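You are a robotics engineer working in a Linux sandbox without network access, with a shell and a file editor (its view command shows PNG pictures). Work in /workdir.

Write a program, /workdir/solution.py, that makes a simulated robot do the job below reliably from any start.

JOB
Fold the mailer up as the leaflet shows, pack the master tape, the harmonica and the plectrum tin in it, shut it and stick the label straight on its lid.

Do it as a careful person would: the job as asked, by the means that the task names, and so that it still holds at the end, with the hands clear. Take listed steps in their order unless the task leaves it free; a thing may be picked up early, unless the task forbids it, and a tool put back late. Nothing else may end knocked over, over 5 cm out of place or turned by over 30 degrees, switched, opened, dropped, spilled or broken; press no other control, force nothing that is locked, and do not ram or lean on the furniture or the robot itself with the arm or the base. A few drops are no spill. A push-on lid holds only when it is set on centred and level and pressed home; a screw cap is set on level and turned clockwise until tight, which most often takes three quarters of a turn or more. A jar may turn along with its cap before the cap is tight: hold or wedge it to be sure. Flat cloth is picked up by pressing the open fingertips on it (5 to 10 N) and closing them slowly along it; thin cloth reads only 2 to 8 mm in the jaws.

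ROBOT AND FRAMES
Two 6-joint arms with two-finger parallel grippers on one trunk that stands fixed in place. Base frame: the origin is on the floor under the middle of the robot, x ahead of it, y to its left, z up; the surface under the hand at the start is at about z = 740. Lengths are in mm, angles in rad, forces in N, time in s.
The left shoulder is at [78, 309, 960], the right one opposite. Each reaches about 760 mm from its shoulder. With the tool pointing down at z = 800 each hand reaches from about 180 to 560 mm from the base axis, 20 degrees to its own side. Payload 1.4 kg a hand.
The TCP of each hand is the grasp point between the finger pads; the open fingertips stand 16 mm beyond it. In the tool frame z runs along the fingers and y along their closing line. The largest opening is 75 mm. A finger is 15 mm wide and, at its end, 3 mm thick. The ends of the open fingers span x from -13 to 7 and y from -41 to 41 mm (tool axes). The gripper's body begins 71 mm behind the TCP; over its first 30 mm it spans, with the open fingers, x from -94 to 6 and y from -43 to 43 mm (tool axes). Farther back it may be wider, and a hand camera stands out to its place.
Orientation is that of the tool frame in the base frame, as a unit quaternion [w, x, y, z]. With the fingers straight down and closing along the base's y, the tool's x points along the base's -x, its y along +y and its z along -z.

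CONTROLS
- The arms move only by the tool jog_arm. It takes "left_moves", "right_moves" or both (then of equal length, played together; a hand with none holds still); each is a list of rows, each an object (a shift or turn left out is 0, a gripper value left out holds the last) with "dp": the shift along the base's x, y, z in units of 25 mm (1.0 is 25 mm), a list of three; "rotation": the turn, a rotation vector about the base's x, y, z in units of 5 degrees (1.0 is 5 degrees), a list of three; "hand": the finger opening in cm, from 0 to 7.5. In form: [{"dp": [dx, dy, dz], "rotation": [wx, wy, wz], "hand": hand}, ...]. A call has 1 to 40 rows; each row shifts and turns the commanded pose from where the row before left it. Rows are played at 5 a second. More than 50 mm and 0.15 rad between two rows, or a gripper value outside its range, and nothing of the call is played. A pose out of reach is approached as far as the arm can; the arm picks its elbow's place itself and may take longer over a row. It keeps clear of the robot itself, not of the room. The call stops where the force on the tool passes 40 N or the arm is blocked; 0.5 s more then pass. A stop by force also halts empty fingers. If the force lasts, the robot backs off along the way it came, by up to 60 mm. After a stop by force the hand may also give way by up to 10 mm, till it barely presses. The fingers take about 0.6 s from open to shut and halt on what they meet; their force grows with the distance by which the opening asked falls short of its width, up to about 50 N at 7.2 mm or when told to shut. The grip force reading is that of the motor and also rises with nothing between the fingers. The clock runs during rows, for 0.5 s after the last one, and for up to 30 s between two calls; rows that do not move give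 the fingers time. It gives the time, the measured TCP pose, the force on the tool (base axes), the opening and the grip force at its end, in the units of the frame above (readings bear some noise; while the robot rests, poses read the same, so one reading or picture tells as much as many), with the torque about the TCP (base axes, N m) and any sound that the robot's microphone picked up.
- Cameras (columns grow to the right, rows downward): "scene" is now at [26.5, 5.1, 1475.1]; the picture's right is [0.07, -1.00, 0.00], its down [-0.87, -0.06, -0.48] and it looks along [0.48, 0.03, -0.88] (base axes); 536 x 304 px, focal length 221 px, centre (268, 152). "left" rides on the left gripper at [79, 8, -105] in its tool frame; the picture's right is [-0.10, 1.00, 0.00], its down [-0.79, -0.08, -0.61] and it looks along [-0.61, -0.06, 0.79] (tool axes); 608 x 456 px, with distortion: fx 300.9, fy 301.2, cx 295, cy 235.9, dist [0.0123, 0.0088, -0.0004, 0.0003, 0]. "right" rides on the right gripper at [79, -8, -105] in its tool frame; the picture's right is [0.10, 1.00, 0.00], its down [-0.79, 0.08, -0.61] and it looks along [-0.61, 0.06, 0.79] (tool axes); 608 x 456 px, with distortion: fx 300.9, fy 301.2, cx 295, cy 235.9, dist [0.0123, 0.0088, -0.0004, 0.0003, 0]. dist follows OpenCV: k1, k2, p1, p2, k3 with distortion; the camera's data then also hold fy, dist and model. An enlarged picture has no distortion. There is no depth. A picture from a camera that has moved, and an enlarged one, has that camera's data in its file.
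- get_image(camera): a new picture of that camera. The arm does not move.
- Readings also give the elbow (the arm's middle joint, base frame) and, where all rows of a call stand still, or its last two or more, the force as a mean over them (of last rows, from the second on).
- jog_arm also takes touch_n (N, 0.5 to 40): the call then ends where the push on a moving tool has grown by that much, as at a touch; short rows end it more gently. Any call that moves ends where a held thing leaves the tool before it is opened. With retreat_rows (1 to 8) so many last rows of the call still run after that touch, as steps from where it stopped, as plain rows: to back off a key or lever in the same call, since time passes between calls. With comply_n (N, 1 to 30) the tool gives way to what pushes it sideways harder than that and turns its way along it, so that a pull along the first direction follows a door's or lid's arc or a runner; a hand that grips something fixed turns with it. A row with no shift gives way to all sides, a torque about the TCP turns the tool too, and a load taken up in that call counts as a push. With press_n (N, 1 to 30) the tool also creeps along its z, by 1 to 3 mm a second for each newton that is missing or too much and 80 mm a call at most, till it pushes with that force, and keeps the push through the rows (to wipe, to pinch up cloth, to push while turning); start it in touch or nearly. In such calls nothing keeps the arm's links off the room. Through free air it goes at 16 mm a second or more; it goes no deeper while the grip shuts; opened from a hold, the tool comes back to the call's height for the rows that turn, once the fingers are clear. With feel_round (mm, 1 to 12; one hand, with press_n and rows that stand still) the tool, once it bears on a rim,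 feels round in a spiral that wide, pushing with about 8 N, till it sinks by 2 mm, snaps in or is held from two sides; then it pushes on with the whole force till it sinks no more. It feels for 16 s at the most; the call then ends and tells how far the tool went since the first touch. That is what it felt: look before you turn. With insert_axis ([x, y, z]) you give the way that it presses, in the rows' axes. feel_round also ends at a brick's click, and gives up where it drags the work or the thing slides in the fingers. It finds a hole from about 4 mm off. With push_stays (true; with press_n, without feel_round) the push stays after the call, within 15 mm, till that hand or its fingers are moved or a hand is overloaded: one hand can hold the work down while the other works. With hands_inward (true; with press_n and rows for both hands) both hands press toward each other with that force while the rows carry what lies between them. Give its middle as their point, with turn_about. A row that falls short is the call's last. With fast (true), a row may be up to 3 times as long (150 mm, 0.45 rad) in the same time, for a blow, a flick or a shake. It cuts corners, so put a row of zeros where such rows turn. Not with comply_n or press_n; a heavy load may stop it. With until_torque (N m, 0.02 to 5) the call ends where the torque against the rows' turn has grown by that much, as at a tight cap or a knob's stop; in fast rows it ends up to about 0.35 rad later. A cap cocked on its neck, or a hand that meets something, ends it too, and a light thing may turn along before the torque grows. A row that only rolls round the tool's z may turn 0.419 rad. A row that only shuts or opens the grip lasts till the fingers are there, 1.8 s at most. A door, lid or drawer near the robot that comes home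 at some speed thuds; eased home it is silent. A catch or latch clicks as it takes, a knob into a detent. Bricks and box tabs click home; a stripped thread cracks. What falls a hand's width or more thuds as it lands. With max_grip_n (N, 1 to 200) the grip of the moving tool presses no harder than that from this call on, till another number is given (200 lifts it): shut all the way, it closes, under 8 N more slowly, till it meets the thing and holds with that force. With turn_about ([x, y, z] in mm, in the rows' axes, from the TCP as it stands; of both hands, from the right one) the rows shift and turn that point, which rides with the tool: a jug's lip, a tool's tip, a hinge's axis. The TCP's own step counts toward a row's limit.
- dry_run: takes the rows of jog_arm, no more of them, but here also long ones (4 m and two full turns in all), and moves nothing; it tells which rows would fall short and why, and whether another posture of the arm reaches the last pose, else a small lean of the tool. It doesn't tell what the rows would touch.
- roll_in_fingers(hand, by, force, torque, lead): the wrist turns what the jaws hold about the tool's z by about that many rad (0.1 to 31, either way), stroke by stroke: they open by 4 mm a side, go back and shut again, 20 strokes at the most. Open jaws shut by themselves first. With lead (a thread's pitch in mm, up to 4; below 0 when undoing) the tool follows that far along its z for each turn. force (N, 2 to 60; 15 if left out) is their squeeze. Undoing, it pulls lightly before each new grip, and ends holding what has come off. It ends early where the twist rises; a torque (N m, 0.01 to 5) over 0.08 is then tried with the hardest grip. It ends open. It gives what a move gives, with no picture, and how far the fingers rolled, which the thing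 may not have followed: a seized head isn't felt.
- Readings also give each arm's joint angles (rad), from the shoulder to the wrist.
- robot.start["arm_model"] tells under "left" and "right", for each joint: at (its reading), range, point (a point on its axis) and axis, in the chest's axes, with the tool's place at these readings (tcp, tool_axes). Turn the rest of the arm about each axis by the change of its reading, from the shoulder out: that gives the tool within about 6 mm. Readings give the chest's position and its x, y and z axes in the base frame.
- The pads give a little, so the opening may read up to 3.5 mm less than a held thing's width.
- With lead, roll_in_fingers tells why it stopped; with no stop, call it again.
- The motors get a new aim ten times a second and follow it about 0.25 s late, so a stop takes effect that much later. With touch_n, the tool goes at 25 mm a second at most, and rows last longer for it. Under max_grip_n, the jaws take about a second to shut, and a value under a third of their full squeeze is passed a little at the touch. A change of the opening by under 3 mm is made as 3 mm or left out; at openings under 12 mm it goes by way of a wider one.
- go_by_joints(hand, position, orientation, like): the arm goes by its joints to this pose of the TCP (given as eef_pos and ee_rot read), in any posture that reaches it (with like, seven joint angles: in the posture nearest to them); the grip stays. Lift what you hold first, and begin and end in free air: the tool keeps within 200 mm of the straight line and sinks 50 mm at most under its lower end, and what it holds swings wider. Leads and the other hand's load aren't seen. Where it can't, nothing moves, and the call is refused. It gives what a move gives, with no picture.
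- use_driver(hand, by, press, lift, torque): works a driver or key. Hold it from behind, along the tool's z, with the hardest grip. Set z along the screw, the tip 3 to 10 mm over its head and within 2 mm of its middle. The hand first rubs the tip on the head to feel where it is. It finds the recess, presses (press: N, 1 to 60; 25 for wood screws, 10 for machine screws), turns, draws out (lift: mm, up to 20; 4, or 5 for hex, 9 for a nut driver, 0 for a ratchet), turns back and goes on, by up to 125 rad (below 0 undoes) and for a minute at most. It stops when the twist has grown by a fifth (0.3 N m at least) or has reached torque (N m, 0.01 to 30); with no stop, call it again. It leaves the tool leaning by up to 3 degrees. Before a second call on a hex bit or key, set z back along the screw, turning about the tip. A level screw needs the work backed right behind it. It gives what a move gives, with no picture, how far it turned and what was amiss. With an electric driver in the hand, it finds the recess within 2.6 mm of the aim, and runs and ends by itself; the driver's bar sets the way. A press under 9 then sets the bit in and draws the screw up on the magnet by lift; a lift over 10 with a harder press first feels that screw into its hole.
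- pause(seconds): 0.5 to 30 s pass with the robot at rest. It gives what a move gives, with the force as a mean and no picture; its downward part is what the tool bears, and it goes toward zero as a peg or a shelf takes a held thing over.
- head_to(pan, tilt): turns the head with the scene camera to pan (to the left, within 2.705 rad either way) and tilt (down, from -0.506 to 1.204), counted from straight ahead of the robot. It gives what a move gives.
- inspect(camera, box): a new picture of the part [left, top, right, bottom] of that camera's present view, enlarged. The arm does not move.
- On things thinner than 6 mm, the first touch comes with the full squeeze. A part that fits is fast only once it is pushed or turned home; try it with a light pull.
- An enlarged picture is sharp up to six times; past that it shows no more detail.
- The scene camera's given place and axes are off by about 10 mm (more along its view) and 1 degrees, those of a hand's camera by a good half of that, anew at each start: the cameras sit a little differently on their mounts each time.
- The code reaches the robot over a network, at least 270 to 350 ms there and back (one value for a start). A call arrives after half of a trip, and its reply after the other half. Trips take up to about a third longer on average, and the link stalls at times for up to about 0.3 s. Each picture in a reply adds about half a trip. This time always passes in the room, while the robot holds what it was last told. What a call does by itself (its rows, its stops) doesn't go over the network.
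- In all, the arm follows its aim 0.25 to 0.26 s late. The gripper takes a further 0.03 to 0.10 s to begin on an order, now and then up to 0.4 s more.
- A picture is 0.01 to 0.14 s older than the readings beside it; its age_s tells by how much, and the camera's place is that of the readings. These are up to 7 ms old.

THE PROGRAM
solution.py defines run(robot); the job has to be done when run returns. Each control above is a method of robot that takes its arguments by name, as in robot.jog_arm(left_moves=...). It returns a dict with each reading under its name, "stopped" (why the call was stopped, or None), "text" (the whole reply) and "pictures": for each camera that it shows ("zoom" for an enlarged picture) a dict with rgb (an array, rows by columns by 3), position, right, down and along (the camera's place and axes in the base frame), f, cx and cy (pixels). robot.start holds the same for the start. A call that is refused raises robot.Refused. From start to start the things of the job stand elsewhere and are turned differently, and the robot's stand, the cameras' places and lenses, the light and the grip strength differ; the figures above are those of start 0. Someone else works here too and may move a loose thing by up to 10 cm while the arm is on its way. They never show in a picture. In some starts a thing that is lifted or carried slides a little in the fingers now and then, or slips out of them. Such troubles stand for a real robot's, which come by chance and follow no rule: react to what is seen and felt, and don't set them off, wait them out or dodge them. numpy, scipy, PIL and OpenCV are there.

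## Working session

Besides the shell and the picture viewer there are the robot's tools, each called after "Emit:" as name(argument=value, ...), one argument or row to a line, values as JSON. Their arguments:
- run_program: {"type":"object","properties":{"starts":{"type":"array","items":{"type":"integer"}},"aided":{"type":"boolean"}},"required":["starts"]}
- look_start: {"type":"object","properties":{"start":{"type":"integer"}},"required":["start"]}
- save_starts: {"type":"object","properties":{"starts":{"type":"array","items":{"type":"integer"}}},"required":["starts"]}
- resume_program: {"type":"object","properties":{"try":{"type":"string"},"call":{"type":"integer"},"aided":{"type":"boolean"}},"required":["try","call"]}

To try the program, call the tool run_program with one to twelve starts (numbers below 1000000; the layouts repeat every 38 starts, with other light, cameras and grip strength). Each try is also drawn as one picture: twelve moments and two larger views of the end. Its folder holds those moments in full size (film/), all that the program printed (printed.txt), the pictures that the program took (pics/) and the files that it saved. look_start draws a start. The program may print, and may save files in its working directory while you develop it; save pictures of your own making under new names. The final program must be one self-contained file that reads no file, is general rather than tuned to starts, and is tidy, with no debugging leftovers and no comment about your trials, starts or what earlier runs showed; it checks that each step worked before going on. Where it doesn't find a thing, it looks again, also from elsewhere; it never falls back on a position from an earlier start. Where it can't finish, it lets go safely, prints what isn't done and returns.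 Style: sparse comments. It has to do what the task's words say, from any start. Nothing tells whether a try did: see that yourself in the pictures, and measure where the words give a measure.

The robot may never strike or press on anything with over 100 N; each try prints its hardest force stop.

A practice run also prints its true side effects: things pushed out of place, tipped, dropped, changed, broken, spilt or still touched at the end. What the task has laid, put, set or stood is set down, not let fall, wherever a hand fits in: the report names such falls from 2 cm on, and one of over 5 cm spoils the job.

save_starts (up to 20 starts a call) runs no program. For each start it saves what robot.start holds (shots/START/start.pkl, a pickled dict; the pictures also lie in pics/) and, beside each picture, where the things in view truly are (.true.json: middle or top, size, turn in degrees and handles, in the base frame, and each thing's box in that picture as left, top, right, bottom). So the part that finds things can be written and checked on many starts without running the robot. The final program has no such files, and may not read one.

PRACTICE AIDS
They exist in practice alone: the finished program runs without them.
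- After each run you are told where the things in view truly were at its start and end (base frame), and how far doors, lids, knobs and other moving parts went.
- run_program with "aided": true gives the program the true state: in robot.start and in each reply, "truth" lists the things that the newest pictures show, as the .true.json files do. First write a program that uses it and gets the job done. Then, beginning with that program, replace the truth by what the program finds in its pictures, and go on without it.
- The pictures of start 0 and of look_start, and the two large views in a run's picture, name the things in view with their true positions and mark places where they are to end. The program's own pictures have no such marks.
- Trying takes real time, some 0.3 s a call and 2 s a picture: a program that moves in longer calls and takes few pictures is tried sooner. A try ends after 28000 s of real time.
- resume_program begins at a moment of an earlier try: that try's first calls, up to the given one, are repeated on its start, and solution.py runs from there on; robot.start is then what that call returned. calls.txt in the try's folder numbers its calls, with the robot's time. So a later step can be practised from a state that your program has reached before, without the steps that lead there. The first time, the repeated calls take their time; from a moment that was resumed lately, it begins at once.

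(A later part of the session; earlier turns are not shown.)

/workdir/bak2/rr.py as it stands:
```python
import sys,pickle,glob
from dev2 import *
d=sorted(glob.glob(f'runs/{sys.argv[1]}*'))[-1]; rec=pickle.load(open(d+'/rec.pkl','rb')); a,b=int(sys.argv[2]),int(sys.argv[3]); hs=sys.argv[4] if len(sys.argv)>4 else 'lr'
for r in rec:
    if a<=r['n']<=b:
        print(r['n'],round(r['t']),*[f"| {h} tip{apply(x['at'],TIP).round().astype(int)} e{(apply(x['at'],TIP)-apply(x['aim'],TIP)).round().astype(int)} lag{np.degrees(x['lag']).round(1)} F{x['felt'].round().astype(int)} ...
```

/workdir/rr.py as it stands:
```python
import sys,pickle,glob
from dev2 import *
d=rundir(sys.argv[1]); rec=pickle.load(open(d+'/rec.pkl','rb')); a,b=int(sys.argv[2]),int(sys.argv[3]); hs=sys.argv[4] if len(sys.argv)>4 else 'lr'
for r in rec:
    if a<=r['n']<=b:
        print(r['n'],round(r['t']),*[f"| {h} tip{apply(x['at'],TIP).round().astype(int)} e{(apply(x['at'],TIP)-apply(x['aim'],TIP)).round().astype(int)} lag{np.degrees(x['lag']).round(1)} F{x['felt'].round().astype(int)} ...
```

```bash
cd /workdir; grep -v ^travel runs/074_start12/log.txt | tail -22 | cut -c1-250; python3 rr.py 074_start12 205 212 l; grep -h -E "^(latch|squeezed|under|no edge)|STOP|TIGHT" runs/074_start{1,5,8,11,12,20}/log.txt | sed -E 's/ (fear|bear|outer|wing)[LR]=[-0-9.]+//g; s/ (lid|tuck)=[-0-9.]+//g' | cut -c1-130
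```

```text
squeezed 8.6 back=82.1 front=82.1 bearL=-0.7 fearL=-0.9 bearR=89.6 fearR=89.6 innerR=111.8 outerR=90.1 topR=68.2
latch 0 9.2 0 back=82.2 front=82.2 bearL=-0.7 fearL=-0.9 bearR=89.6 fearR=89.6 innerR=109.7 outerR=90.0 topR=70.4
latch -4 10.6 0 back=82.5 front=82.5 bearL=-0.7 fearL=-0.9 bearR=90.1 fearR=90.1 innerR=105.7 outerR=90.3 topR=74.5
latch -8 14.5 0 back=82.8 front=82.8 bearL=-0.7 fearL=-0.9 bearR=90.0 fearR=90.0 innerR=102.0 outerR=90.3 topR=78.2
latch -8 14.7 0 back=83.0 front=83.0 bearL=-0.7 fearL=-0.8 bearR=90.1 fearR=90.1 innerR=101.1 outerR=90.3 topR=79.2
  TEXT 185 heard: click, click
latch 0 8.8 2 back=86.2 front=86.3 bearL=-0.7 fearL=-0.8 bearR=89.5 fearR=89.5 innerR=98.5 outerR=89.7 topR=81.8
CHECKPOINT right_wall call 188 t 486.7
== left_wall
place 595 [418. -13.] -97.0 room 23.09
locate [415.1 -13.4] -97.35 {} moved [ 0.7 -2.8 -0.3] sd [1.8 1.8 0.3] 183 297
   truth [410.0, -17.0, 742.0] -98.0 back=87.7 front=87.7 bearL=-0.7 lid=-0.9 bearR=89.5 fearR=89.5 innerR=98.5 outerR=89.8 topR=81.9
ear back=87.8 front=88.4 bearL=-0.7 fearL=161.6 topL=-0.2 bearR=89.6 fearR=89.6 innerR=98.4 outerR=90.0 topR=81.9
ear back=87.8 front=88.4 bearL=-0.7 fearL=93.4 topL=-0.2 bearR=89.6 fearR=89.6 innerR=98.4 outerR=90.0 topR=81.9
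ear back=87.9 front=88.4 bearL=169.4 fearL=93.3 topL=-0.2 bearR=89.6 fearR=89.6 innerR=98.3 outerR=90.0 topR=82.1
ear back=87.9 front=88.4 bearL=97.8 fearL=93.3 topL=-0.2 bearR=89.5 fearR=89.5 innerR=98.3 outerR=89.9 topR=82.1
under -1.78 0.95 1.76 back=88.0 front=88.5 innerL=3.6 topL=3.9 bearR=89.6 fearR=89.6 innerR=98.2 outerR=90.0 topR=82.2
sweep (90, 121, 14, 54, 25, 1) back=88.0 front=88.5 innerL=6.1 outerL=85.7 topL=6.8 bearR=89.7 fearR=89.7 innerR=98.0 outerR=90.1 topR=82.3
squeezed 20.2 bearL=89.8 fearL=89.8 innerL=69.9 outerL=89.5 topL=93.5 bearR=89.5 fearR=89.5 innerR=97.9 outerR=89.8 topR=82.5
  TEXT 211 left hand out of reach, approached as far as the arm can: row 1 (row 1: the arm can't take that pose from this posture; short by 0.0 mm and 0.052 rad)
FAILED a hand could not get to its aim ['left_wall:95', 'left_work:88', 'latch_side_wall:181', 'grip:148', 'play:33', 'play:92']
bearL=89.4 fearL=89.4 innerL=67.5 outerL=89.1 topL=92.0 bearR=89.5 fearR=89.5 innerR=97.9 outerR=89.7 topR=82.5
205 551 | l tip[440 216 740] e[ 2 -9  1] lag[ 0.8 -1.4  1.4 -0.8 -5.4  0.3] F[4 4 0] p[-1 -5 -2]
206 555 | l tip[440 212 754] e[2 1 1] lag[ 0.8  1.1 -0.4  1.9 -6.4  0.9] F[-1  4  1] p[-1 -5  0]
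207 557 | l tip[440 209 766] e[ 2  2 -1] lag[ 0.6  0.9 -0.4  2.4 -4.8  0.4] F[-1  4  1] p[-1 -4  0]
208 561 | l tip[412  71 863] e[ 0 -2  1] lag[ 0.5 -1.5  0.7 -0.5  0.9  0.6] F[3 0 0] p[ 0 -1  0]
209 567 | l tip[414  60 771] e[ 3 -7  8] lag[ 0.5  1.9 -0.3  0.4  2.  -0.9] F[-2  5  6] p[0 0 0]
210 569 | l tip[415  60 771] e[ 3 -7  8] lag[ 0.5  1.9 -0.2  0.4  2.  -0.9] F[-3  5  7] p[0 0 0]
211 571 | l tip[414  58 772] e[0 0 0] lag[0. 0. 0. 0. 0. 0.] F[0 0 2] p[0 0 0]
  TIGHT 50 hands 279 joint margins [6.  3.9]
under -3.98 -0.56 -21.94
under -3.7 -1.51 3.13 back=2.1
  TIGHT 133 hands 23 joint margins [36.8 69.2]
  TIGHT 170 hands 26 joint margins [55.2 54.5]
under -1.87 -0.49 2.33 back=81.3 front=85.1 innerR=5.3 topR=5.5
squeezed 8.4 back=82.1 front=84.8 innerR=111.3 topR=68.7
latch 0 9.1 0 back=82.4 front=84.6 innerR=108.5 topR=71.6
latch -4 10.1 0 back=82.7 front=84.6 innerR=103.2 topR=77.0
latch -8 14.2 2 back=83.0 front=84.6 innerR=100.5 topR=79.8
under -3.38 1.58 1.36 back=87.6 front=87.7 innerL=5.3 topL=5.6 innerR=101.0 topR=79.4
squeezed 20.9 innerL=65.6 topL=96.9 innerR=100.7 topR=79.6
latch 0 9.6 2 innerL=98.5 topL=81.8 innerR=100.5 topR=79.9
under -3.72 -0.49 -21.63
under -3.74 -0.65 -22.23
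under -3.66 0.16 2.7 back=2.5
  TIGHT 167 hands 24 joint margins [33.5 66.4]
  TIGHT 204 hands 25 joint margins [54.2 59.7]
under -2.76 -0.49 2.95 back=80.8 front=82.0 innerR=4.7 topR=4.9
STOPPED 214 stopped in row 22 (right hand): the held thing left the tool; the commanded pose is now the measured one
squeezed 8.5 back=81.1 front=81.9 innerR=115.8 topR=64.0
latch 0 9.2 0 back=81.7 front=81.8 innerR=114.5 topR=65.3
latch -4 10.8 0 back=81.9 front=81.9 innerR=112.6 topR=67.3
latch -8 14.8 0 back=82.0 front=82.1 innerR=111.1 topR=68.9
latch -8 15.0 0 back=82.2 front=82.2 innerR=110.8 topR=69.2
latch 0 8.5 0 back=82.3 front=82.3 innerR=110.5 topR=69.6
latch -4 9.0 0 back=82.4 front=82.4 innerR=108.6 topR=71.5
latch -8 12.8 0 back=82.4 front=82.4 innerR=107.3 topR=72.8
latch -8 13.0 0 back=82.5 front=82.5 innerR=106.7 topR=73.4
STOPPED 230 stopped in row 4 (right hand): the held thing left the tool; the commanded pose is now the measured one
latch 0 9.2 0 back=82.7 front=82.7 innerR=104.5 topR=75.7
latch -4 10.2 0 back=82.8 front=82.8 innerR=103.1 topR=77.1
latch -8 14.0 2 back=83.1 front=83.1 innerR=100.5 topR=79.7
under -2.06 0.5 1.29 back=87.8 front=87.8 innerL=4.9 topL=5.2 innerR=101.0 topR=79.3
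squeezed 19.0 innerL=73.0 topL=91.5 innerR=100.7 topR=79.6
latch 0 9.2 2 innerL=97.2 topL=83.1 innerR=100.4 topR=79.9
STOPPED 391 stopped in row 5 (left hand): the held thing left the tool; the commanded pose is now the measured one
under -3.21 0.31 3.08 back=2.1 front=0.2
  TIGHT 169 hands 23 joint margins [39.1 64.6]
under -2.53 0.28 2.38 back=81.2 front=84.9 innerR=4.1 topR=4.4
squeezed 8.4 back=82.2 front=84.6 innerR=111.6 topR=68.4
latch 0 9.2 0 back=82.4 front=84.5 innerR=107.7 topR=72.4
latch -4 10.0 0 back=82.8 front=84.5 innerR=101.7 topR=78.5
latch -8 14.0 2 back=83.2 front=84.6 innerR=100.0 topR=80.3
under -3.02 0.62 0.31 back=87.8 front=88.0 innerL=6.1 topL=6.4 innerR=99.4 topR=80.9
squeezed 19.6 innerL=67.3 topL=95.5 innerR=99.1 topR=81.2
latch 0 9.6 2 innerL=98.2 topL=82.2 innerR=98.5 topR=81.8
  TIGHT 52 hands 519 joint margins [6.3 3.3]
  TIGHT 54 hands 421 joint margins [52.1  3.3]
under -0.68 0.4 -23.07 front=0.2
under -0.76 -0.46 -23.45 front=0.2
under 0.26 1.07 2.32 back=2.4 front=0.2
  TIGHT 125 hands 27 joint margins [37.9 69.6]
  TIGHT 162 hands 26 joint margins [53.9 70.5]
under 0.73 0.05 2.81 back=82.3 front=83.3 innerR=4.2 topR=4.5
squeezed 8.3 back=83.0 front=83.2 innerR=111.6 topR=68.4
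latch 0 9.4 0 back=82.9 front=83.0 innerR=102.8 topR=77.4
latch -4 10.8 2 back=83.1 front=83.2 innerR=100.3 topR=80.0
under -0.29 1.13 2.37 back=87.8 front=87.9 innerL=6.0 topL=6.1 innerR=101.5 topR=78.8
squeezed 20.9 innerL=67.5 topL=95.5 innerR=101.2 topR=79.2
latch 0 9.4 2 innerL=98.0 topL=82.3 innerR=101.0 topR=79.3
  TIGHT 224 hands 492 joint margins [20.1  3.5]
  TIGHT 241 hands 493 joint margins [20.   3.4]
  TIGHT 258 hands 494 joint margins [19.9  3.4]
under -1.85 1.38 2.7 back=2.4
  TIGHT 127 hands 29 joint margins [34.7 68.7]
  TIGHT 164 hands 28 joint margins [54.1 55.6]
under -1.34 1.29 2.09 back=81.6 front=81.6 topL=-0.2 innerR=4.9 topR=5.2
squeezed 8.6 back=82.1 front=82.1 innerR=111.8 topR=68.2
latch 0 9.2 0 back=82.2 front=82.2 innerR=109.7 topR=70.4
latch -4 10.6 0 back=82.5 front=82.5 innerR=105.7 topR=74.5
latch -8 14.5 0 back=82.8 front=82.8 innerR=102.0 topR=78.2
latch -8 14.7 0 back=83.0 front=83.0 innerR=101.1 topR=79.2
latch 0 8.8 2 back=86.2 front=86.3 innerR=98.5 topR=81.8
under -1.78 0.95 1.76 back=88.0 front=88.5 innerL=3.6 topL=3.9 innerR=98.2 topR=82.2
squeezed 20.2 innerL=69.9 topL=93.5 innerR=97.9 topR=82.5
  TIGHT 52 hands 518 joint margins [5.4 4. ]
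  TIGHT 54 hands 445 joint margins [49.2  4. ]
under -3.18 -0.43 -22.83
under -2.38 -0.53 -23.71
under -3.2 -0.18 1.85 back=2.2 front=0.2
  TIGHT 139 hands 24 joint margins [35.6 68.4]
  TIGHT 176 hands 27 joint margins [57.3 52.1]
under -1.94 -0.84 2.2 back=81.7 front=81.7 innerR=4.9 topR=5.2
squeezed 8.4 back=82.2 front=82.0 innerR=111.8 topR=68.2
latch 0 9.2 0 back=82.2 front=82.2 innerR=110.1 topR=70.0
latch -4 10.4 0 back=82.4 front=82.4 innerR=107.9 topR=72.2
latch -8 14.2 0 back=82.5 front=82.5 innerR=105.4 topR=74.8
latch -8 14.4 0 back=82.7 front=82.7 innerR=104.8 topR=75.4
STOPPED 197 stopped in row 5 (right hand): the held thing left the tool; the commanded pose is now the measured one
latch 0 9.2 0 back=82.9 front=82.9 innerR=103.8 topR=76.4
latch -4 9.0 0 back=83.0 front=83.0 innerR=101.7 topR=78.6
latch -8 13.0 2 back=83.1 front=83.1 innerR=100.6 topR=79.6
under -3.82 -0.1 2.94 back=87.7 front=87.7 innerL=4.8 topL=5.1 innerR=102.6 topR=77.7
squeezed 19.6 innerL=69.1 topL=94.3 innerR=102.4 topR=77.9
latch 0 9.4 2 innerL=98.2 topL=82.1 innerR=102.3 topR=78.1
```

```bash
cd /workdir && ls && wc -l *.py
```

```text
__pycache__
an1.pkl
an1.py
an10.py
an11.py
an12.py
an2.py
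an3.py
an4.py
an5.py
an6.py
an7.py
an8.py
an9.py
arm.py
bak1
bak2
c1.py
c2.py
c3.py
c4.py
c5.py
cal.py
check.py
dev.py
dev2.py
devrun.py
draw.py
ed.py
ends.sh
f1.py
f2.py
f3.py
fake.py
foot.py
geo.py
job.py
kin.py
label.py
layouts.py
lg.sh
lid.py
model.py
mont.py
o1.txt
o2.txt
opt.py
p1.py
p2.py
p3.py
p4.py
p5.py
pack.py
pics
plan.py
r1.py
recs.py
rect.py
rig.py
room.py
rr.py
runs
see.py
shots
solution.py
start0
start21.py
sv.py
t1.py
t2.py
t3.py
t4.py
t5.py
t6.py
t7.py
task.py
tv.py
view
x1.py
x2.py
x3.py
    20 an1.py
    33 an10.py
    17 an11.py
    19 an12.py
    25 an2.py
    14 an3.py
    12 an4.py
    11 an5.py
    10 an6.py
    11 an7.py
    12 an8.py
    24 an9.py
   158 arm.py
    18 c1.py
    23 c2.py
    24 c3.py
     9 c4.py
     8 c5.py
   168 cal.py
    63 check.py
    68 dev.py
    63 dev2.py
    19 devrun.py
     7 draw.py
     4 ed.py
    41 f1.py
    19 f2.py
    17 f3.py
    50 fake.py
    54 foot.py
    27 geo.py
   157 job.py
    95 kin.py
    81 label.py
    26 layouts.py
   129 lid.py
   216 model.py
    19 mont.py
    16 opt.py
    25 p1.py
     7 p2.py
    12 p3.py
    13 p4.py
    18 p5.py
   117 pack.py
   186 plan.py
    10 r1.py
     6 recs.py
    23 rect.py
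   221 rig.py
    95 room.py
     6 rr.py
    65 see.py
     3 solution.py
     6 start21.py
    10 sv.py
    18 t1.py
    25 t2.py
    11 t3.py
    11 t4.py
     8 t5.py
    15 t6.py
    15 t7.py
   229 task.py
     7 tv.py
    37 x1.py
    31 x2.py
    12 x3.py
  3029 total
```

```bash
cd /workdir && cat kin.py model.py arm.py
```

```text
import numpy as np
from scipy.spatial.transform import Rotation as Rot

SIDE = {'left': 1, 'right': -1}
Q_LOW = np.array([-2.583, -1.536, 0.035, -1.536, 0.035, -2.059])
Q_HIGH = np.array([3.019, 2.059, 3.054, 1.536, 3.107, 2.059])


def unit(v):
    v = np.asarray(v, float)
    return v / np.linalg.norm(v)


def rot(axis, deg):
    return Rot.from_rotvec(unit(axis) * np.radians(deg)).as_matrix()


def rx(a):
    c, s = np.cos(a), np.sin(a)
    return np.array([[1, 0, 0], [0, c, -s], [0, s, c]])


def ry(a):
    c, s = np.cos(a), np.sin(a)
    return np.array([[c, 0, s], [0, 1, 0], [-s, 0, c]])


def rz(a):
    c, s = np.cos(a), np.sin(a)
    return np.array([[c, -s, 0], [s, c, 0], [0, 0, 1]])


def pose(p, R=None):
    T = np.eye(4)
    T[:3, 3] = p
    if R is not None:
        T[:3, :3] = R
    return T


def apply(T, p):
    return np.asarray(p, float) @ T[:3, :3].T + T[:3, 3]


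def inv(T):
    return pose(-T[:3, :3].T @ T[:3, 3], T[:3, :3].T)


def rotvec(R):
    return Rot.from_matrix(R).as_rotvec()


def turn(v):
    return Rot.from_rotvec(v).as_matrix()


def tool_axes(z, x):
    z = unit(z)
    x = unit(np.asarray(x, float) - z * np.dot(x, z))
    return np.column_stack([x, np.cross(z, x), z])


def chain(hand, q):
    """Joint points, joint axes and the tool pose for six joint angles."""
    s = SIDE[hand]
    steps = [((60, 300 * s, 960), rz, -s * q[0], (0, 0, -s)),
             ((20, 0, 0), ry, q[1], (0, 1, 0)),
             ((0, 0, 264), ry, q[2] - np.pi / 2, (0, 1, 0)),
             ((245, 0, 60), ry, q[3] - np.pi / 2, (0, 1, 0)),
             ((0, 0, -74), rx, s * (q[4] - np.pi / 2), (s, 0, 0)),
             ((0, 0, -35.3), rz, s * q[5], (0, 0, s))]
    p, R, points, axes = np.zeros(3), np.eye(3), [], []
    for shift, f, angle, axis in steps:
        p = p + R @ shift
        R = R @ f(angle)
        points.append(p)
        axes.append(R @ axis)
    return np.array(points), np.array(axes), pose(p + R @ (-44, 0, -131), R @ np.diag([-1., 1, -1]))


def ik(hand, T):
    """Joint angles for a tool pose and the margin (rad) to the nearest limit."""
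    s = SIDE[hand]
    w = apply(T, (-44, 0, -166.3)) - (60, 300 * s, 960)
    heading = np.arctan2(w[1], w[0])
    M = rz(-heading) @ T[:3, :3] @ np.diag([-1., 1, -1])
    pitch, yaw, roll = np.arctan2(M[0, 2], M[2, 2]), -np.arcsin(np.clip(M[1, 2], -1, 1)), np.arctan2(M[1, 0], M[1, 1])
    a, b = np.hypot(w[0], w[1]) - 20 + 74 * np.sin(pitch), w[2] + 74 * np.cos(pitch)
    fore, d = np.hypot(245, 60), np.hypot(a, b)
    c = (d * d - 264 ** 2 - fore ** 2) / (2 * 264 * fore)
    bend = np.arccos(np.clip(c, -1, 1))
    q1 = np.arctan2(a, b) - np.arctan2(fore * np.sin(bend), 264 + fore * np.cos(bend))
    q2 = bend + np.arctan2(60, 245)
    q = np.array([-s * heading, q1, q2, pitch + np.pi - q1 - q2, np.pi / 2 + s * yaw, s * roll])
    return q, min((q - Q_LOW).min(), (Q_HIGH - q).min(), bend if c < 1 else 1 - c)
import cv2
from functools import cached_property, lru_cache
from scipy.ndimage import map_coordinates
from kin import *


def mirrored(points, sx=1, sy=1):
    return [(x * sx, y * sy) for x, y in points]


def both_sides(half):
    return half + mirrored(half[::-1], -1)


def both_ends(half):
    return half + mirrored(half[::-1], 1, -1)


def make_panels():
    """name: (parent, point on the crease, axis of the crease, outline); x to the right, y toward the lid."""
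    panels = {
        'floor': (None, None, None, both_sides([(83.3, -56.5), (83.3, 56.5)])),
        'front': ('floor', (0, -56.5), (-1, 0), both_sides([(80, -56.5), (80, -127.4), (11, -127.4), (9.5, -122), (5.5, -118)])),
        'back': ('floor', (0, 56.5), (1, 0), both_sides([(80, 56.5), (80, 127.2)])),
        'lid': ('back', (0, 127.2), (1, 0), both_sides([(72.3, 127.2), (72.3, 237.2)])),
        'tuck': ('lid', (0, 237.2), (1, 0), both_sides([(67, 237.2), (67, 278), (64.5, 288), (59, 295), (52, 299.5), (43, 301.3)]))}
    ear = [(80, 59.2), (127.5, 59.2), (131.7, 63.5), (131.7, 109.5), (106.5, 123.5), (80, 125.4)]
    wing = [(72.3, 129.5), (83, 130.5), (93, 134.5), (105, 143), (118, 157), (133.2, 175.5), (133.2, 208), (72.3, 229.5)]
    for s, n in ((-1, 'L'), (1, 'R')):
        for name, parent, x, outline in (
                ('outer', 'floor', 83.3, both_ends([(83.3, 56.5), (91, 57.9), (154.3, 57.9)])),
                ('top', 'outer' + n, 154.3, both_ends([(154.3, 53.7), (161.1, 53.6)])),
                ('inner', 'top' + n, 161.1, both_ends([(161.1, 53.6), (228.7, 50.8)])),
                ('fear', 'front', 80, mirrored(ear, 1, -1)), ('bear', 'back', 80, ear), ('wing', 'lid', 72.3, wing)):
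            panels[name + n] = (parent, (s * x, 0), (0, -s), mirrored(outline, s))
    return panels


PANELS = make_panels()
CARD = 1.0


def panel_poses(angles):
    out = {'floor': pose((0, 0, CARD))}
    for name, (parent, point, axis, _) in PANELS.items():
        if parent:
            a = np.radians(angles.get(name, 0))
            R = rx(a * axis[0]) if axis[0] else ry(a * axis[1])
            p = np.array([*point, 0.])
            out[name] = out[parent] @ pose(p - R @ p, R)
    return out


def make_samples(step=4):
    out = {}
    for name, (_, _, _, outline) in PANELS.items():
        a = np.array(outline, float)
        b = np.roll(a, -1, 0)
        way = np.sign(np.sum(a[:, 0] * b[:, 1] - a[:, 1] * b[:, 0]))
        rows = []
        for p, q in zip(a, b):
            n = int(np.linalg.norm(q - p) / step)
            d = unit(q - p)
            rows += [(*(p + (q - p) * (i + .5) / n), 0, *d * way, 0) for i in range(n)]
        out[name] = np.array(rows)
    return out


def make_cloud(outline, step=10):
    outline = np.array(outline, 'f4')
    lo, hi = outline.min(0), outline.max(0)
    xs, ys = (np.linspace(a, b, int((b - a) / step) + 2) for a, b in zip(lo, hi))
    return np.array([(x, y, 0) for x in xs for y in ys if cv2.pointPolygonTest(outline, (float(x), float(y)), True) > -3])


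SAMPLES = make_samples()
CLOUDS = {name: make_cloud(panel[3]) for name, panel in PANELS.items()}


TINTS = {'wood': (0, 0), 'grey': (-.34, -.06), 'teal': (-.95, .26), 'green': (-.9, .72), 'purple': (-.55, -.42), 'maroon': (-.05, -.5),
         'red': (1, -.62), 'yellow': (.75, .3), 'brown': (.62, -.05)}


class View:
    hidden = wood = None

    def __init__(self, pic):
        self.rgb = pic['rgb']
        self.T = pose(pic['position'], np.column_stack([pic['right'], pic['down'], pic['along']]))
        self.T[:3, :3] = Rot.from_matrix(self.T[:3, :3]).as_matrix()
        self.f = np.array([pic['f'], pic.get('fy', pic['f'])])
        self.c = np.array([pic['cx'], pic['cy']]) - .5
        self.k = pic.get('dist', [0, 0, 0, 0, 0])
        self.size = self.rgb.shape[1::-1]
        smooth = cv2.GaussianBlur(self.rgb.astype('f4'), (0, 0), .8)
        r, g, b = np.moveaxis(smooth, -1, 0)
        self.smooth = smooth
        self.chroma = (g + b) / 2 - r
        self.teal = (self.chroma > .09 * (r + g + b) + 2) & (g - r > .09 * (r + g + b) + 2) & (b - r > .4 * (g - r))

    @cached_property
    def tint(self):
        r, g, b = np.moveaxis(np.log(self.smooth + 6), -1, 0)
        return np.stack([r - b, g - (r + b) / 2, (r + g + b) / 3], -1)

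    def wood_tint(self, points):
        uv = self.project(points).reshape(-1, 2)
        x, y = uv[self.inside(uv)].round().astype(int).T
        r, g, b = self.smooth[y, x].T
        return np.median(self.tint[y, x][(r > g) & (g > b) & (r < 1.5 * g) & (r > 1.1 * b) & (r > 50) & (self.hidden[y, x] == 0)], 0)

    @cached_property
    def colours(self):
        tint = self.tint - self.wood
        nearest = np.argmin([np.sum((tint[..., :2] - t) ** 2 * (1, 2.5), -1) for t in TINTS.values()], 0)
        return np.select([(tint[..., 2] < -1.05) & (nearest < 2), (tint[..., 2] > -.42) & (nearest == 1)], [len(TINTS), len(TINTS) + 1], nearest)

    def weighed(self, other=0., **weights):
        """A picture of weights, by the colour of each pixel; zero where an arm is in the way."""
        return np.array([weights.get(name, other) for name in (*TINTS, 'dark', 'white')], 'f4')[self.colours] * (self.hidden == 0)

    def project(self, points, T=None):
        c = apply(inv(self.T if T is None else T), points)
        xy = c[..., :2] / np.maximum(c[..., 2:], 10)
        r2 = np.minimum(np.sum(xy ** 2, -1, keepdims=True), 4)
        k1, k2, p1, p2 = self.k[:4]
        skew = 2 * xy * (xy @ (p2, p1))[..., None] + r2 * (p2, p1)
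        return (xy * (1 + k1 * r2 + k2 * r2 ** 2) + skew) * self.f + self.c

    def rays(self, pixels):
        xy = (np.asarray(pixels, float) - self.c) / self.f
        r2 = np.sum(xy ** 2, -1, keepdims=True)
        xy = xy / (1 + self.k[0] * r2 + self.k[1] * r2 ** 2)
        return np.concatenate([xy, np.ones_like(r2)], -1) @ self.T[:3, :3].T

    def on_level(self, pixels, z):
        d = self.rays(pixels)
        return self.T[:3, 3] + d * ((z - self.T[2, 3]) / d[..., 2:])

    def sample(self, image, pixels, order=1):
        return map_coordinates(image, [pixels[..., 1], pixels[..., 0]], order=order, mode='nearest')

    def inside(self, pixels, margin=2):
        return np.all((pixels > margin) & (pixels < np.array(self.size) - 1 - margin), -1)


def silhouette(view, box, angles, T=None):
    mask = np.zeros(view.size[::-1], np.uint8)
    for name, P in panel_poses(angles).items():
        outline = np.array([(x, y, 0) for x, y in PANELS[name][3]])
        uv = view.project(apply(box @ P, outline), T)
        cv2.fillPoly(mask, [np.round(uv * 8).astype(np.int32)], 1, shift=3)
    return mask


def find_edges(view, box, angles, reach, T=None, names=None):
    """Points of the model's outline, and where the teal ends beside each of them in the picture."""
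    mask = silhouette(view, box, angles, T)
    found = {}
    steps = np.arange(-reach - 3, reach + 3.1, .5)
    for name, P in panel_poses(angles).items():
        if names and name not in names:
            continue
        s = SAMPLES[name]
        uv = view.project(apply(box @ P, s[:, :3]), T)
        d = view.project(apply(box @ P, s[:, :3] + s[:, 3:]), T) - uv
        n = d[:, ::-1] * (1, -1) / (np.linalg.norm(d, axis=1, keepdims=True) + 1e-9)
        a, b = (view.sample(mask, uv + k * n, 0).astype(int) for k in (2.5, -2.5))
        n = n * (b - a)[:, None]
        ok = (a != b) & view.inside(uv) & (view.sample(mask, uv + 6 * n, 0) == 0) & (view.sample(view.hidden, uv, 0) == 0)
        if not ok.any():
            continue
        line = uv[ok, None] + steps[:, None] * n[ok, None]
        chroma, teal = view.sample(view.chroma, line), view.sample(view.teal.astype('f4'), line) > .5
        fall = (chroma[:, 4:-8] - chroma[:, 8:-4])
        good = teal[:, :-12] & ~teal[:, 12:] & view.inside(line[:, 12:]) & view.inside(line[:, :-12])
        good &= view.sample(view.hidden, line[:, 12:], 0) == 0
        i = np.argmax(fall * good / (1 + (steps[6:-6] / reach) ** 2), 1).clip(1, fall.shape[1] - 2)
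        j = np.arange(len(i))
        lo, mid, hi = fall[j, i - 1], fall[j, i], fall[j, i + 1]
        shift = steps[6:-6][i] + .25 * np.clip((lo - hi) / np.minimum(lo - 2 * mid + hi, -1e-3), -2, 2)
        keep = good[j, i] & (mid > 3)
        found[name] = (s[ok][keep, :3], n[ok][keep], (uv[ok] + shift[:, None] * n[ok])[keep], ok.sum())
    return found


def edge_errors(view, box, angles, edges, T=None):
    poses = panel_poses(angles)
    out = [np.sum((view.project(apply(box @ poses[name], p), T) - uv) * n, 1) for name, (p, n, uv, _) in edges.items()]
    return np.concatenate(out + [np.zeros(0)])


def fit(views, state, sigma, reaches=(16, 10, 6, 4, 3, 3), names=None):
    """Robust fit of parameters x; state(x) gives the box pose, its angles and the camera poses."""
    sigma = np.asarray(sigma, float)
    x = np.zeros(len(sigma))
    for reach in reaches:
        box, angles, cams = state(x * sigma)
        edges = [find_edges(v, box, angles, reach, T, names) for v, T in zip(views, cams)]

        def errors(y):
            box, angles, cams = state(y * sigma)
            return np.concatenate([edge_errors(v, box, angles, e, T) for v, e, T in zip(views, edges, cams)])
        for _ in range(3):
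            e = errors(x)
            J = np.column_stack([(errors(x + .01 * d) - e) * 100 for d in np.eye(len(x))])
            w = .1 / (1 + (e / (reach / 3)) ** 2) ** 2 * (3 / reach) ** 2
            H = J.T @ (J * w[:, None]) + np.eye(len(x))
            x = x - np.linalg.solve(H, J.T @ (w * e) + x)
    e = errors(x)
    total = sum(v[3] for d in edges for v in d.values())
    return x * sigma, np.linalg.inv(H) * np.outer(sigma, sigma), int(np.sum(np.abs(e) < 1.5)), total


def nudge(x):
    return pose(x[:3], turn(np.radians(x[3:6])))
from model import *
from functools import lru_cache

TABLE = 740.
HANDS = ('left', 'right')
FRICTION = np.radians([.35, .37, .34, .59, .65, .61])
LOAD_FRICTION = np.radians([.094, .094, .1, .33, .6, .5])
SAG = np.radians([0, .023, .033, 0, 0, 0])
STIFFNESS = np.array([80., 80., 80., 10., 10., 10.])
STRAIN = 74
DELAY = np.array([.3, .3, .3, .75, .75, .75])
FINGER = [(16, -4, 2.5), (-8, -28, 6), (-35, -54, 19), (-49, -78, 27), (-51, -93, 28), (-66, -93, 28)]
TIP, RAIL = np.array([1., 0, 16]), np.array([6., 0, -66])
MODEL_MEAN = np.r_[np.zeros(18), 0, 0, .08, .3, .3, .1, -.15, -.08, -.03, 0, -.05, -.07]
MODEL_SIGMA = np.r_[[10] * 3, 1, 1, 1.5, 1.5, 1, 1, 3, 2, 2, 4, 4, 10, [.5] * 3, .02, .05, .08, .15, .15, .1, [.1] * 6]


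def block(x, y, z):
    return np.array([(a, b, c) for a in x for b in y for c in z], float)


BALL = np.vstack([np.eye(3), -np.eye(3), block(*[(-.58, .58)] * 3)])


def hand_parts(opening):
    """Convex pieces of the gripper and its camera, in the tool frame."""
    parts = []
    for s in (-1, 1):
        cuts = [block((x, 6), (s * opening / 2, s * (opening / 2 + t)), (z,)) for z, x, t in FINGER]
        parts += [np.vstack(pair) for pair in zip(cuts, cuts[1:])]
    return parts + [block((-94, 6), (-44, 44), (-66, -86)), block((-73, -15), (-29, 29), (-86, -140)),
                    block((-94, -70), (-16, 16), (-86, -104)), block((-20, 70), (-12, 12), (-113, -123)),
                    block((66, 98), (-22, 22), (-102, -134))]


def filled(part, step=20):
    """Points throughout a piece that is given by its eight corners."""
    p = part.reshape(2, 2, 2, 3)
    for axis in range(3):
        a, b = np.moveaxis(p, axis, 0)
        p = np.moveaxis(np.linspace(a, b, int(np.abs(b - a).max() / step) + 2), 0, axis)
    return p.reshape(-1, 3)


@lru_cache(None)
def hand_points(opening):
    return np.vstack([filled(p) for p in hand_parts(opening)])


def arm_points(hand, q, opening):
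    points, _, T = chain(hand, q)
    spine = [*points[1:5], apply(T, (-44, 0, -140))]
    links = [np.linspace(a, b, n)[:, None] + r * BALL for a, b, n, r in zip(spine, spine[1:], (8, 9, 3, 3), (45, 42, 38, 33))]
    return np.vstack([apply(T, hand_points(round(opening)))] + [p.reshape(-1, 3) for p in links])


def gravity_torque(points, axes, T):
    masses = ((1, (points[1] + points[2]) / 2, 1.4), (2, (points[2] + points[3]) / 2, 1.), (3, points[4], .45),
              (4, points[5], .4), (5, apply(T, (-30, 0, -100)), .8))
    out = np.zeros(6)
    for last, c, m in masses:
        d = c - points[:last + 1]
        out[:last + 1] += .00981 * m * (d[:, 0] * axes[:last + 1, 1] - d[:, 1] * axes[:last + 1, 0])
    return out


def between(A, B, t):
    return pose(A[:3, 3] + t * (B[:3, 3] - A[:3, 3]), turn(t * rotvec(B[:3, :3] @ A[:3, :3].T)) @ A[:3, :3])


def gap(A, B):
    return np.linalg.norm(A[:3, 3] - B[:3, 3]), np.degrees(np.linalg.norm(rotvec(A[:3, :3] @ B[:3, :3].T)))


def read_pose(reply, hand):
    w = reply[hand + '_ee_rot']
    return pose(reply[hand + '_eef_pos'], Rot.from_quat([*w[1:], w[0]]).as_matrix())


class Arm:
    """One arm: what its motors read, where that truly puts the hand, and what to command."""
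    load, contact = np.zeros((0, 3)), TIP

    def __init__(self, hand, reply):
        self.hand, self.side = hand, SIDE[hand]
        self.model = MODEL_MEAN.copy()
        self.command = read_pose(reply, hand)
        self.mount = inv(self.command) @ View(reply['pictures'][hand]).T
        self.read(reply)
        self.grip = self.opening
        self.way = np.zeros(6)
        self.aim = self.at
        self.push = np.zeros(3)
        self.sightings, self.fingers, self.lost = [], None, False

    def read(self, reply):
        self.q = ik(self.hand, read_pose(reply, self.hand))[0]
        self.lag = ik(self.hand, self.command)[0] - self.q
        self.opening = reply[self.hand + '_opening']
        self.felt = np.array(reply.get(self.hand + '_mean force', reply[self.hand + '_wrist_force']))

    def true_pose(self, q, way, model=None):
        m = self.model if model is None else model
        off = m[6:12] + m[18:24] * gravity_torque(*chain(self.hand, q)) + m[24:] * way
        centre = pose((380, 0, 800))
        return centre @ nudge(m[:6]) @ inv(centre) @ chain(self.hand, q + np.radians(off))[2]

    @property
    def slack(self):
        return np.clip(np.degrees(self.lag) / .4, -1, 1)

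    @property
    def at(self):
        return self.true_pose(self.q, self.slack)

    def lens(self, model=None):
        return self.mount @ nudge((self.model if model is None else model)[12:18])

    def joints_for(self, T, way=0):
        N = T
        for _ in range(3):
            q, margin = ik(self.hand, N)
            N = N @ inv(self.true_pose(q, way)) @ T if margin > -.3 and np.allclose(chain(self.hand, q)[2], N, atol=1) else N
        return ik(self.hand, N)

    def margin(self, T):
        return self.joints_for(T)[1]

    def yielding(self, q, force, way=0):
        """How far each motor has to be driven past q for the joints to move this way and the hand to push with this force."""
        points, axes, T = chain(self.hand, q)
        torque, weight = np.cross(axes, apply(T, self.contact) - points) @ force / 1000, gravity_torque(points, axes, T)
        torque *= STRAIN / max(STRAIN, np.linalg.norm(self.compliance(q, 0 * TIP, self.contact) @ force))
        return torque / STIFFNESS + way * (FRICTION + LOAD_FRICTION * np.abs(torque - weight)) - SAG * weight

    def compliance(self, q, point=TIP, contact=TIP):
        """How far a point of the hand gives to a force on the contact, in mm/N."""
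        points, axes, T = chain(self.hand, q)
        moved, pushed = (np.cross(axes, apply(T, p) - points) for p in (point, contact))
        return moved.T @ (pushed / STIFFNESS[:, None]) / 1000

    def rows(self, poses, pushes):
        """Commanded poses that lead the joints' friction and delay, so that the hand itself follows the given ones."""
        path, drive = [self.q], []
        for T, push in zip(poses, pushes):
            q = self.joints_for(T, self.way)[0]
            self.way = np.clip(self.way + (q - path[-1]) / np.radians(.12), -1, 1)
            path.append(q)
            drive.append(q + self.yielding(q, push, self.way))
        for i in range(len(drive) - 1):
            drive[i] += DELAY * (path[i + 2] - path[i]) / 2
        return [chain(self.hand, np.clip(u, Q_LOW + .004, Q_HIGH - .004))[2] for u in drive]

    def links(self):
        points, _, _ = chain(self.hand, self.q)
        shift = self.at[:3, 3] - chain(self.hand, self.q)[2][:3, 3]
        return [np.vstack([points[i] + shift + r * BALL, points[i + 1] + shift + r * BALL])
                for i, r in ((1, 50), (2, 62), (3, 62), (4, 50))]
```

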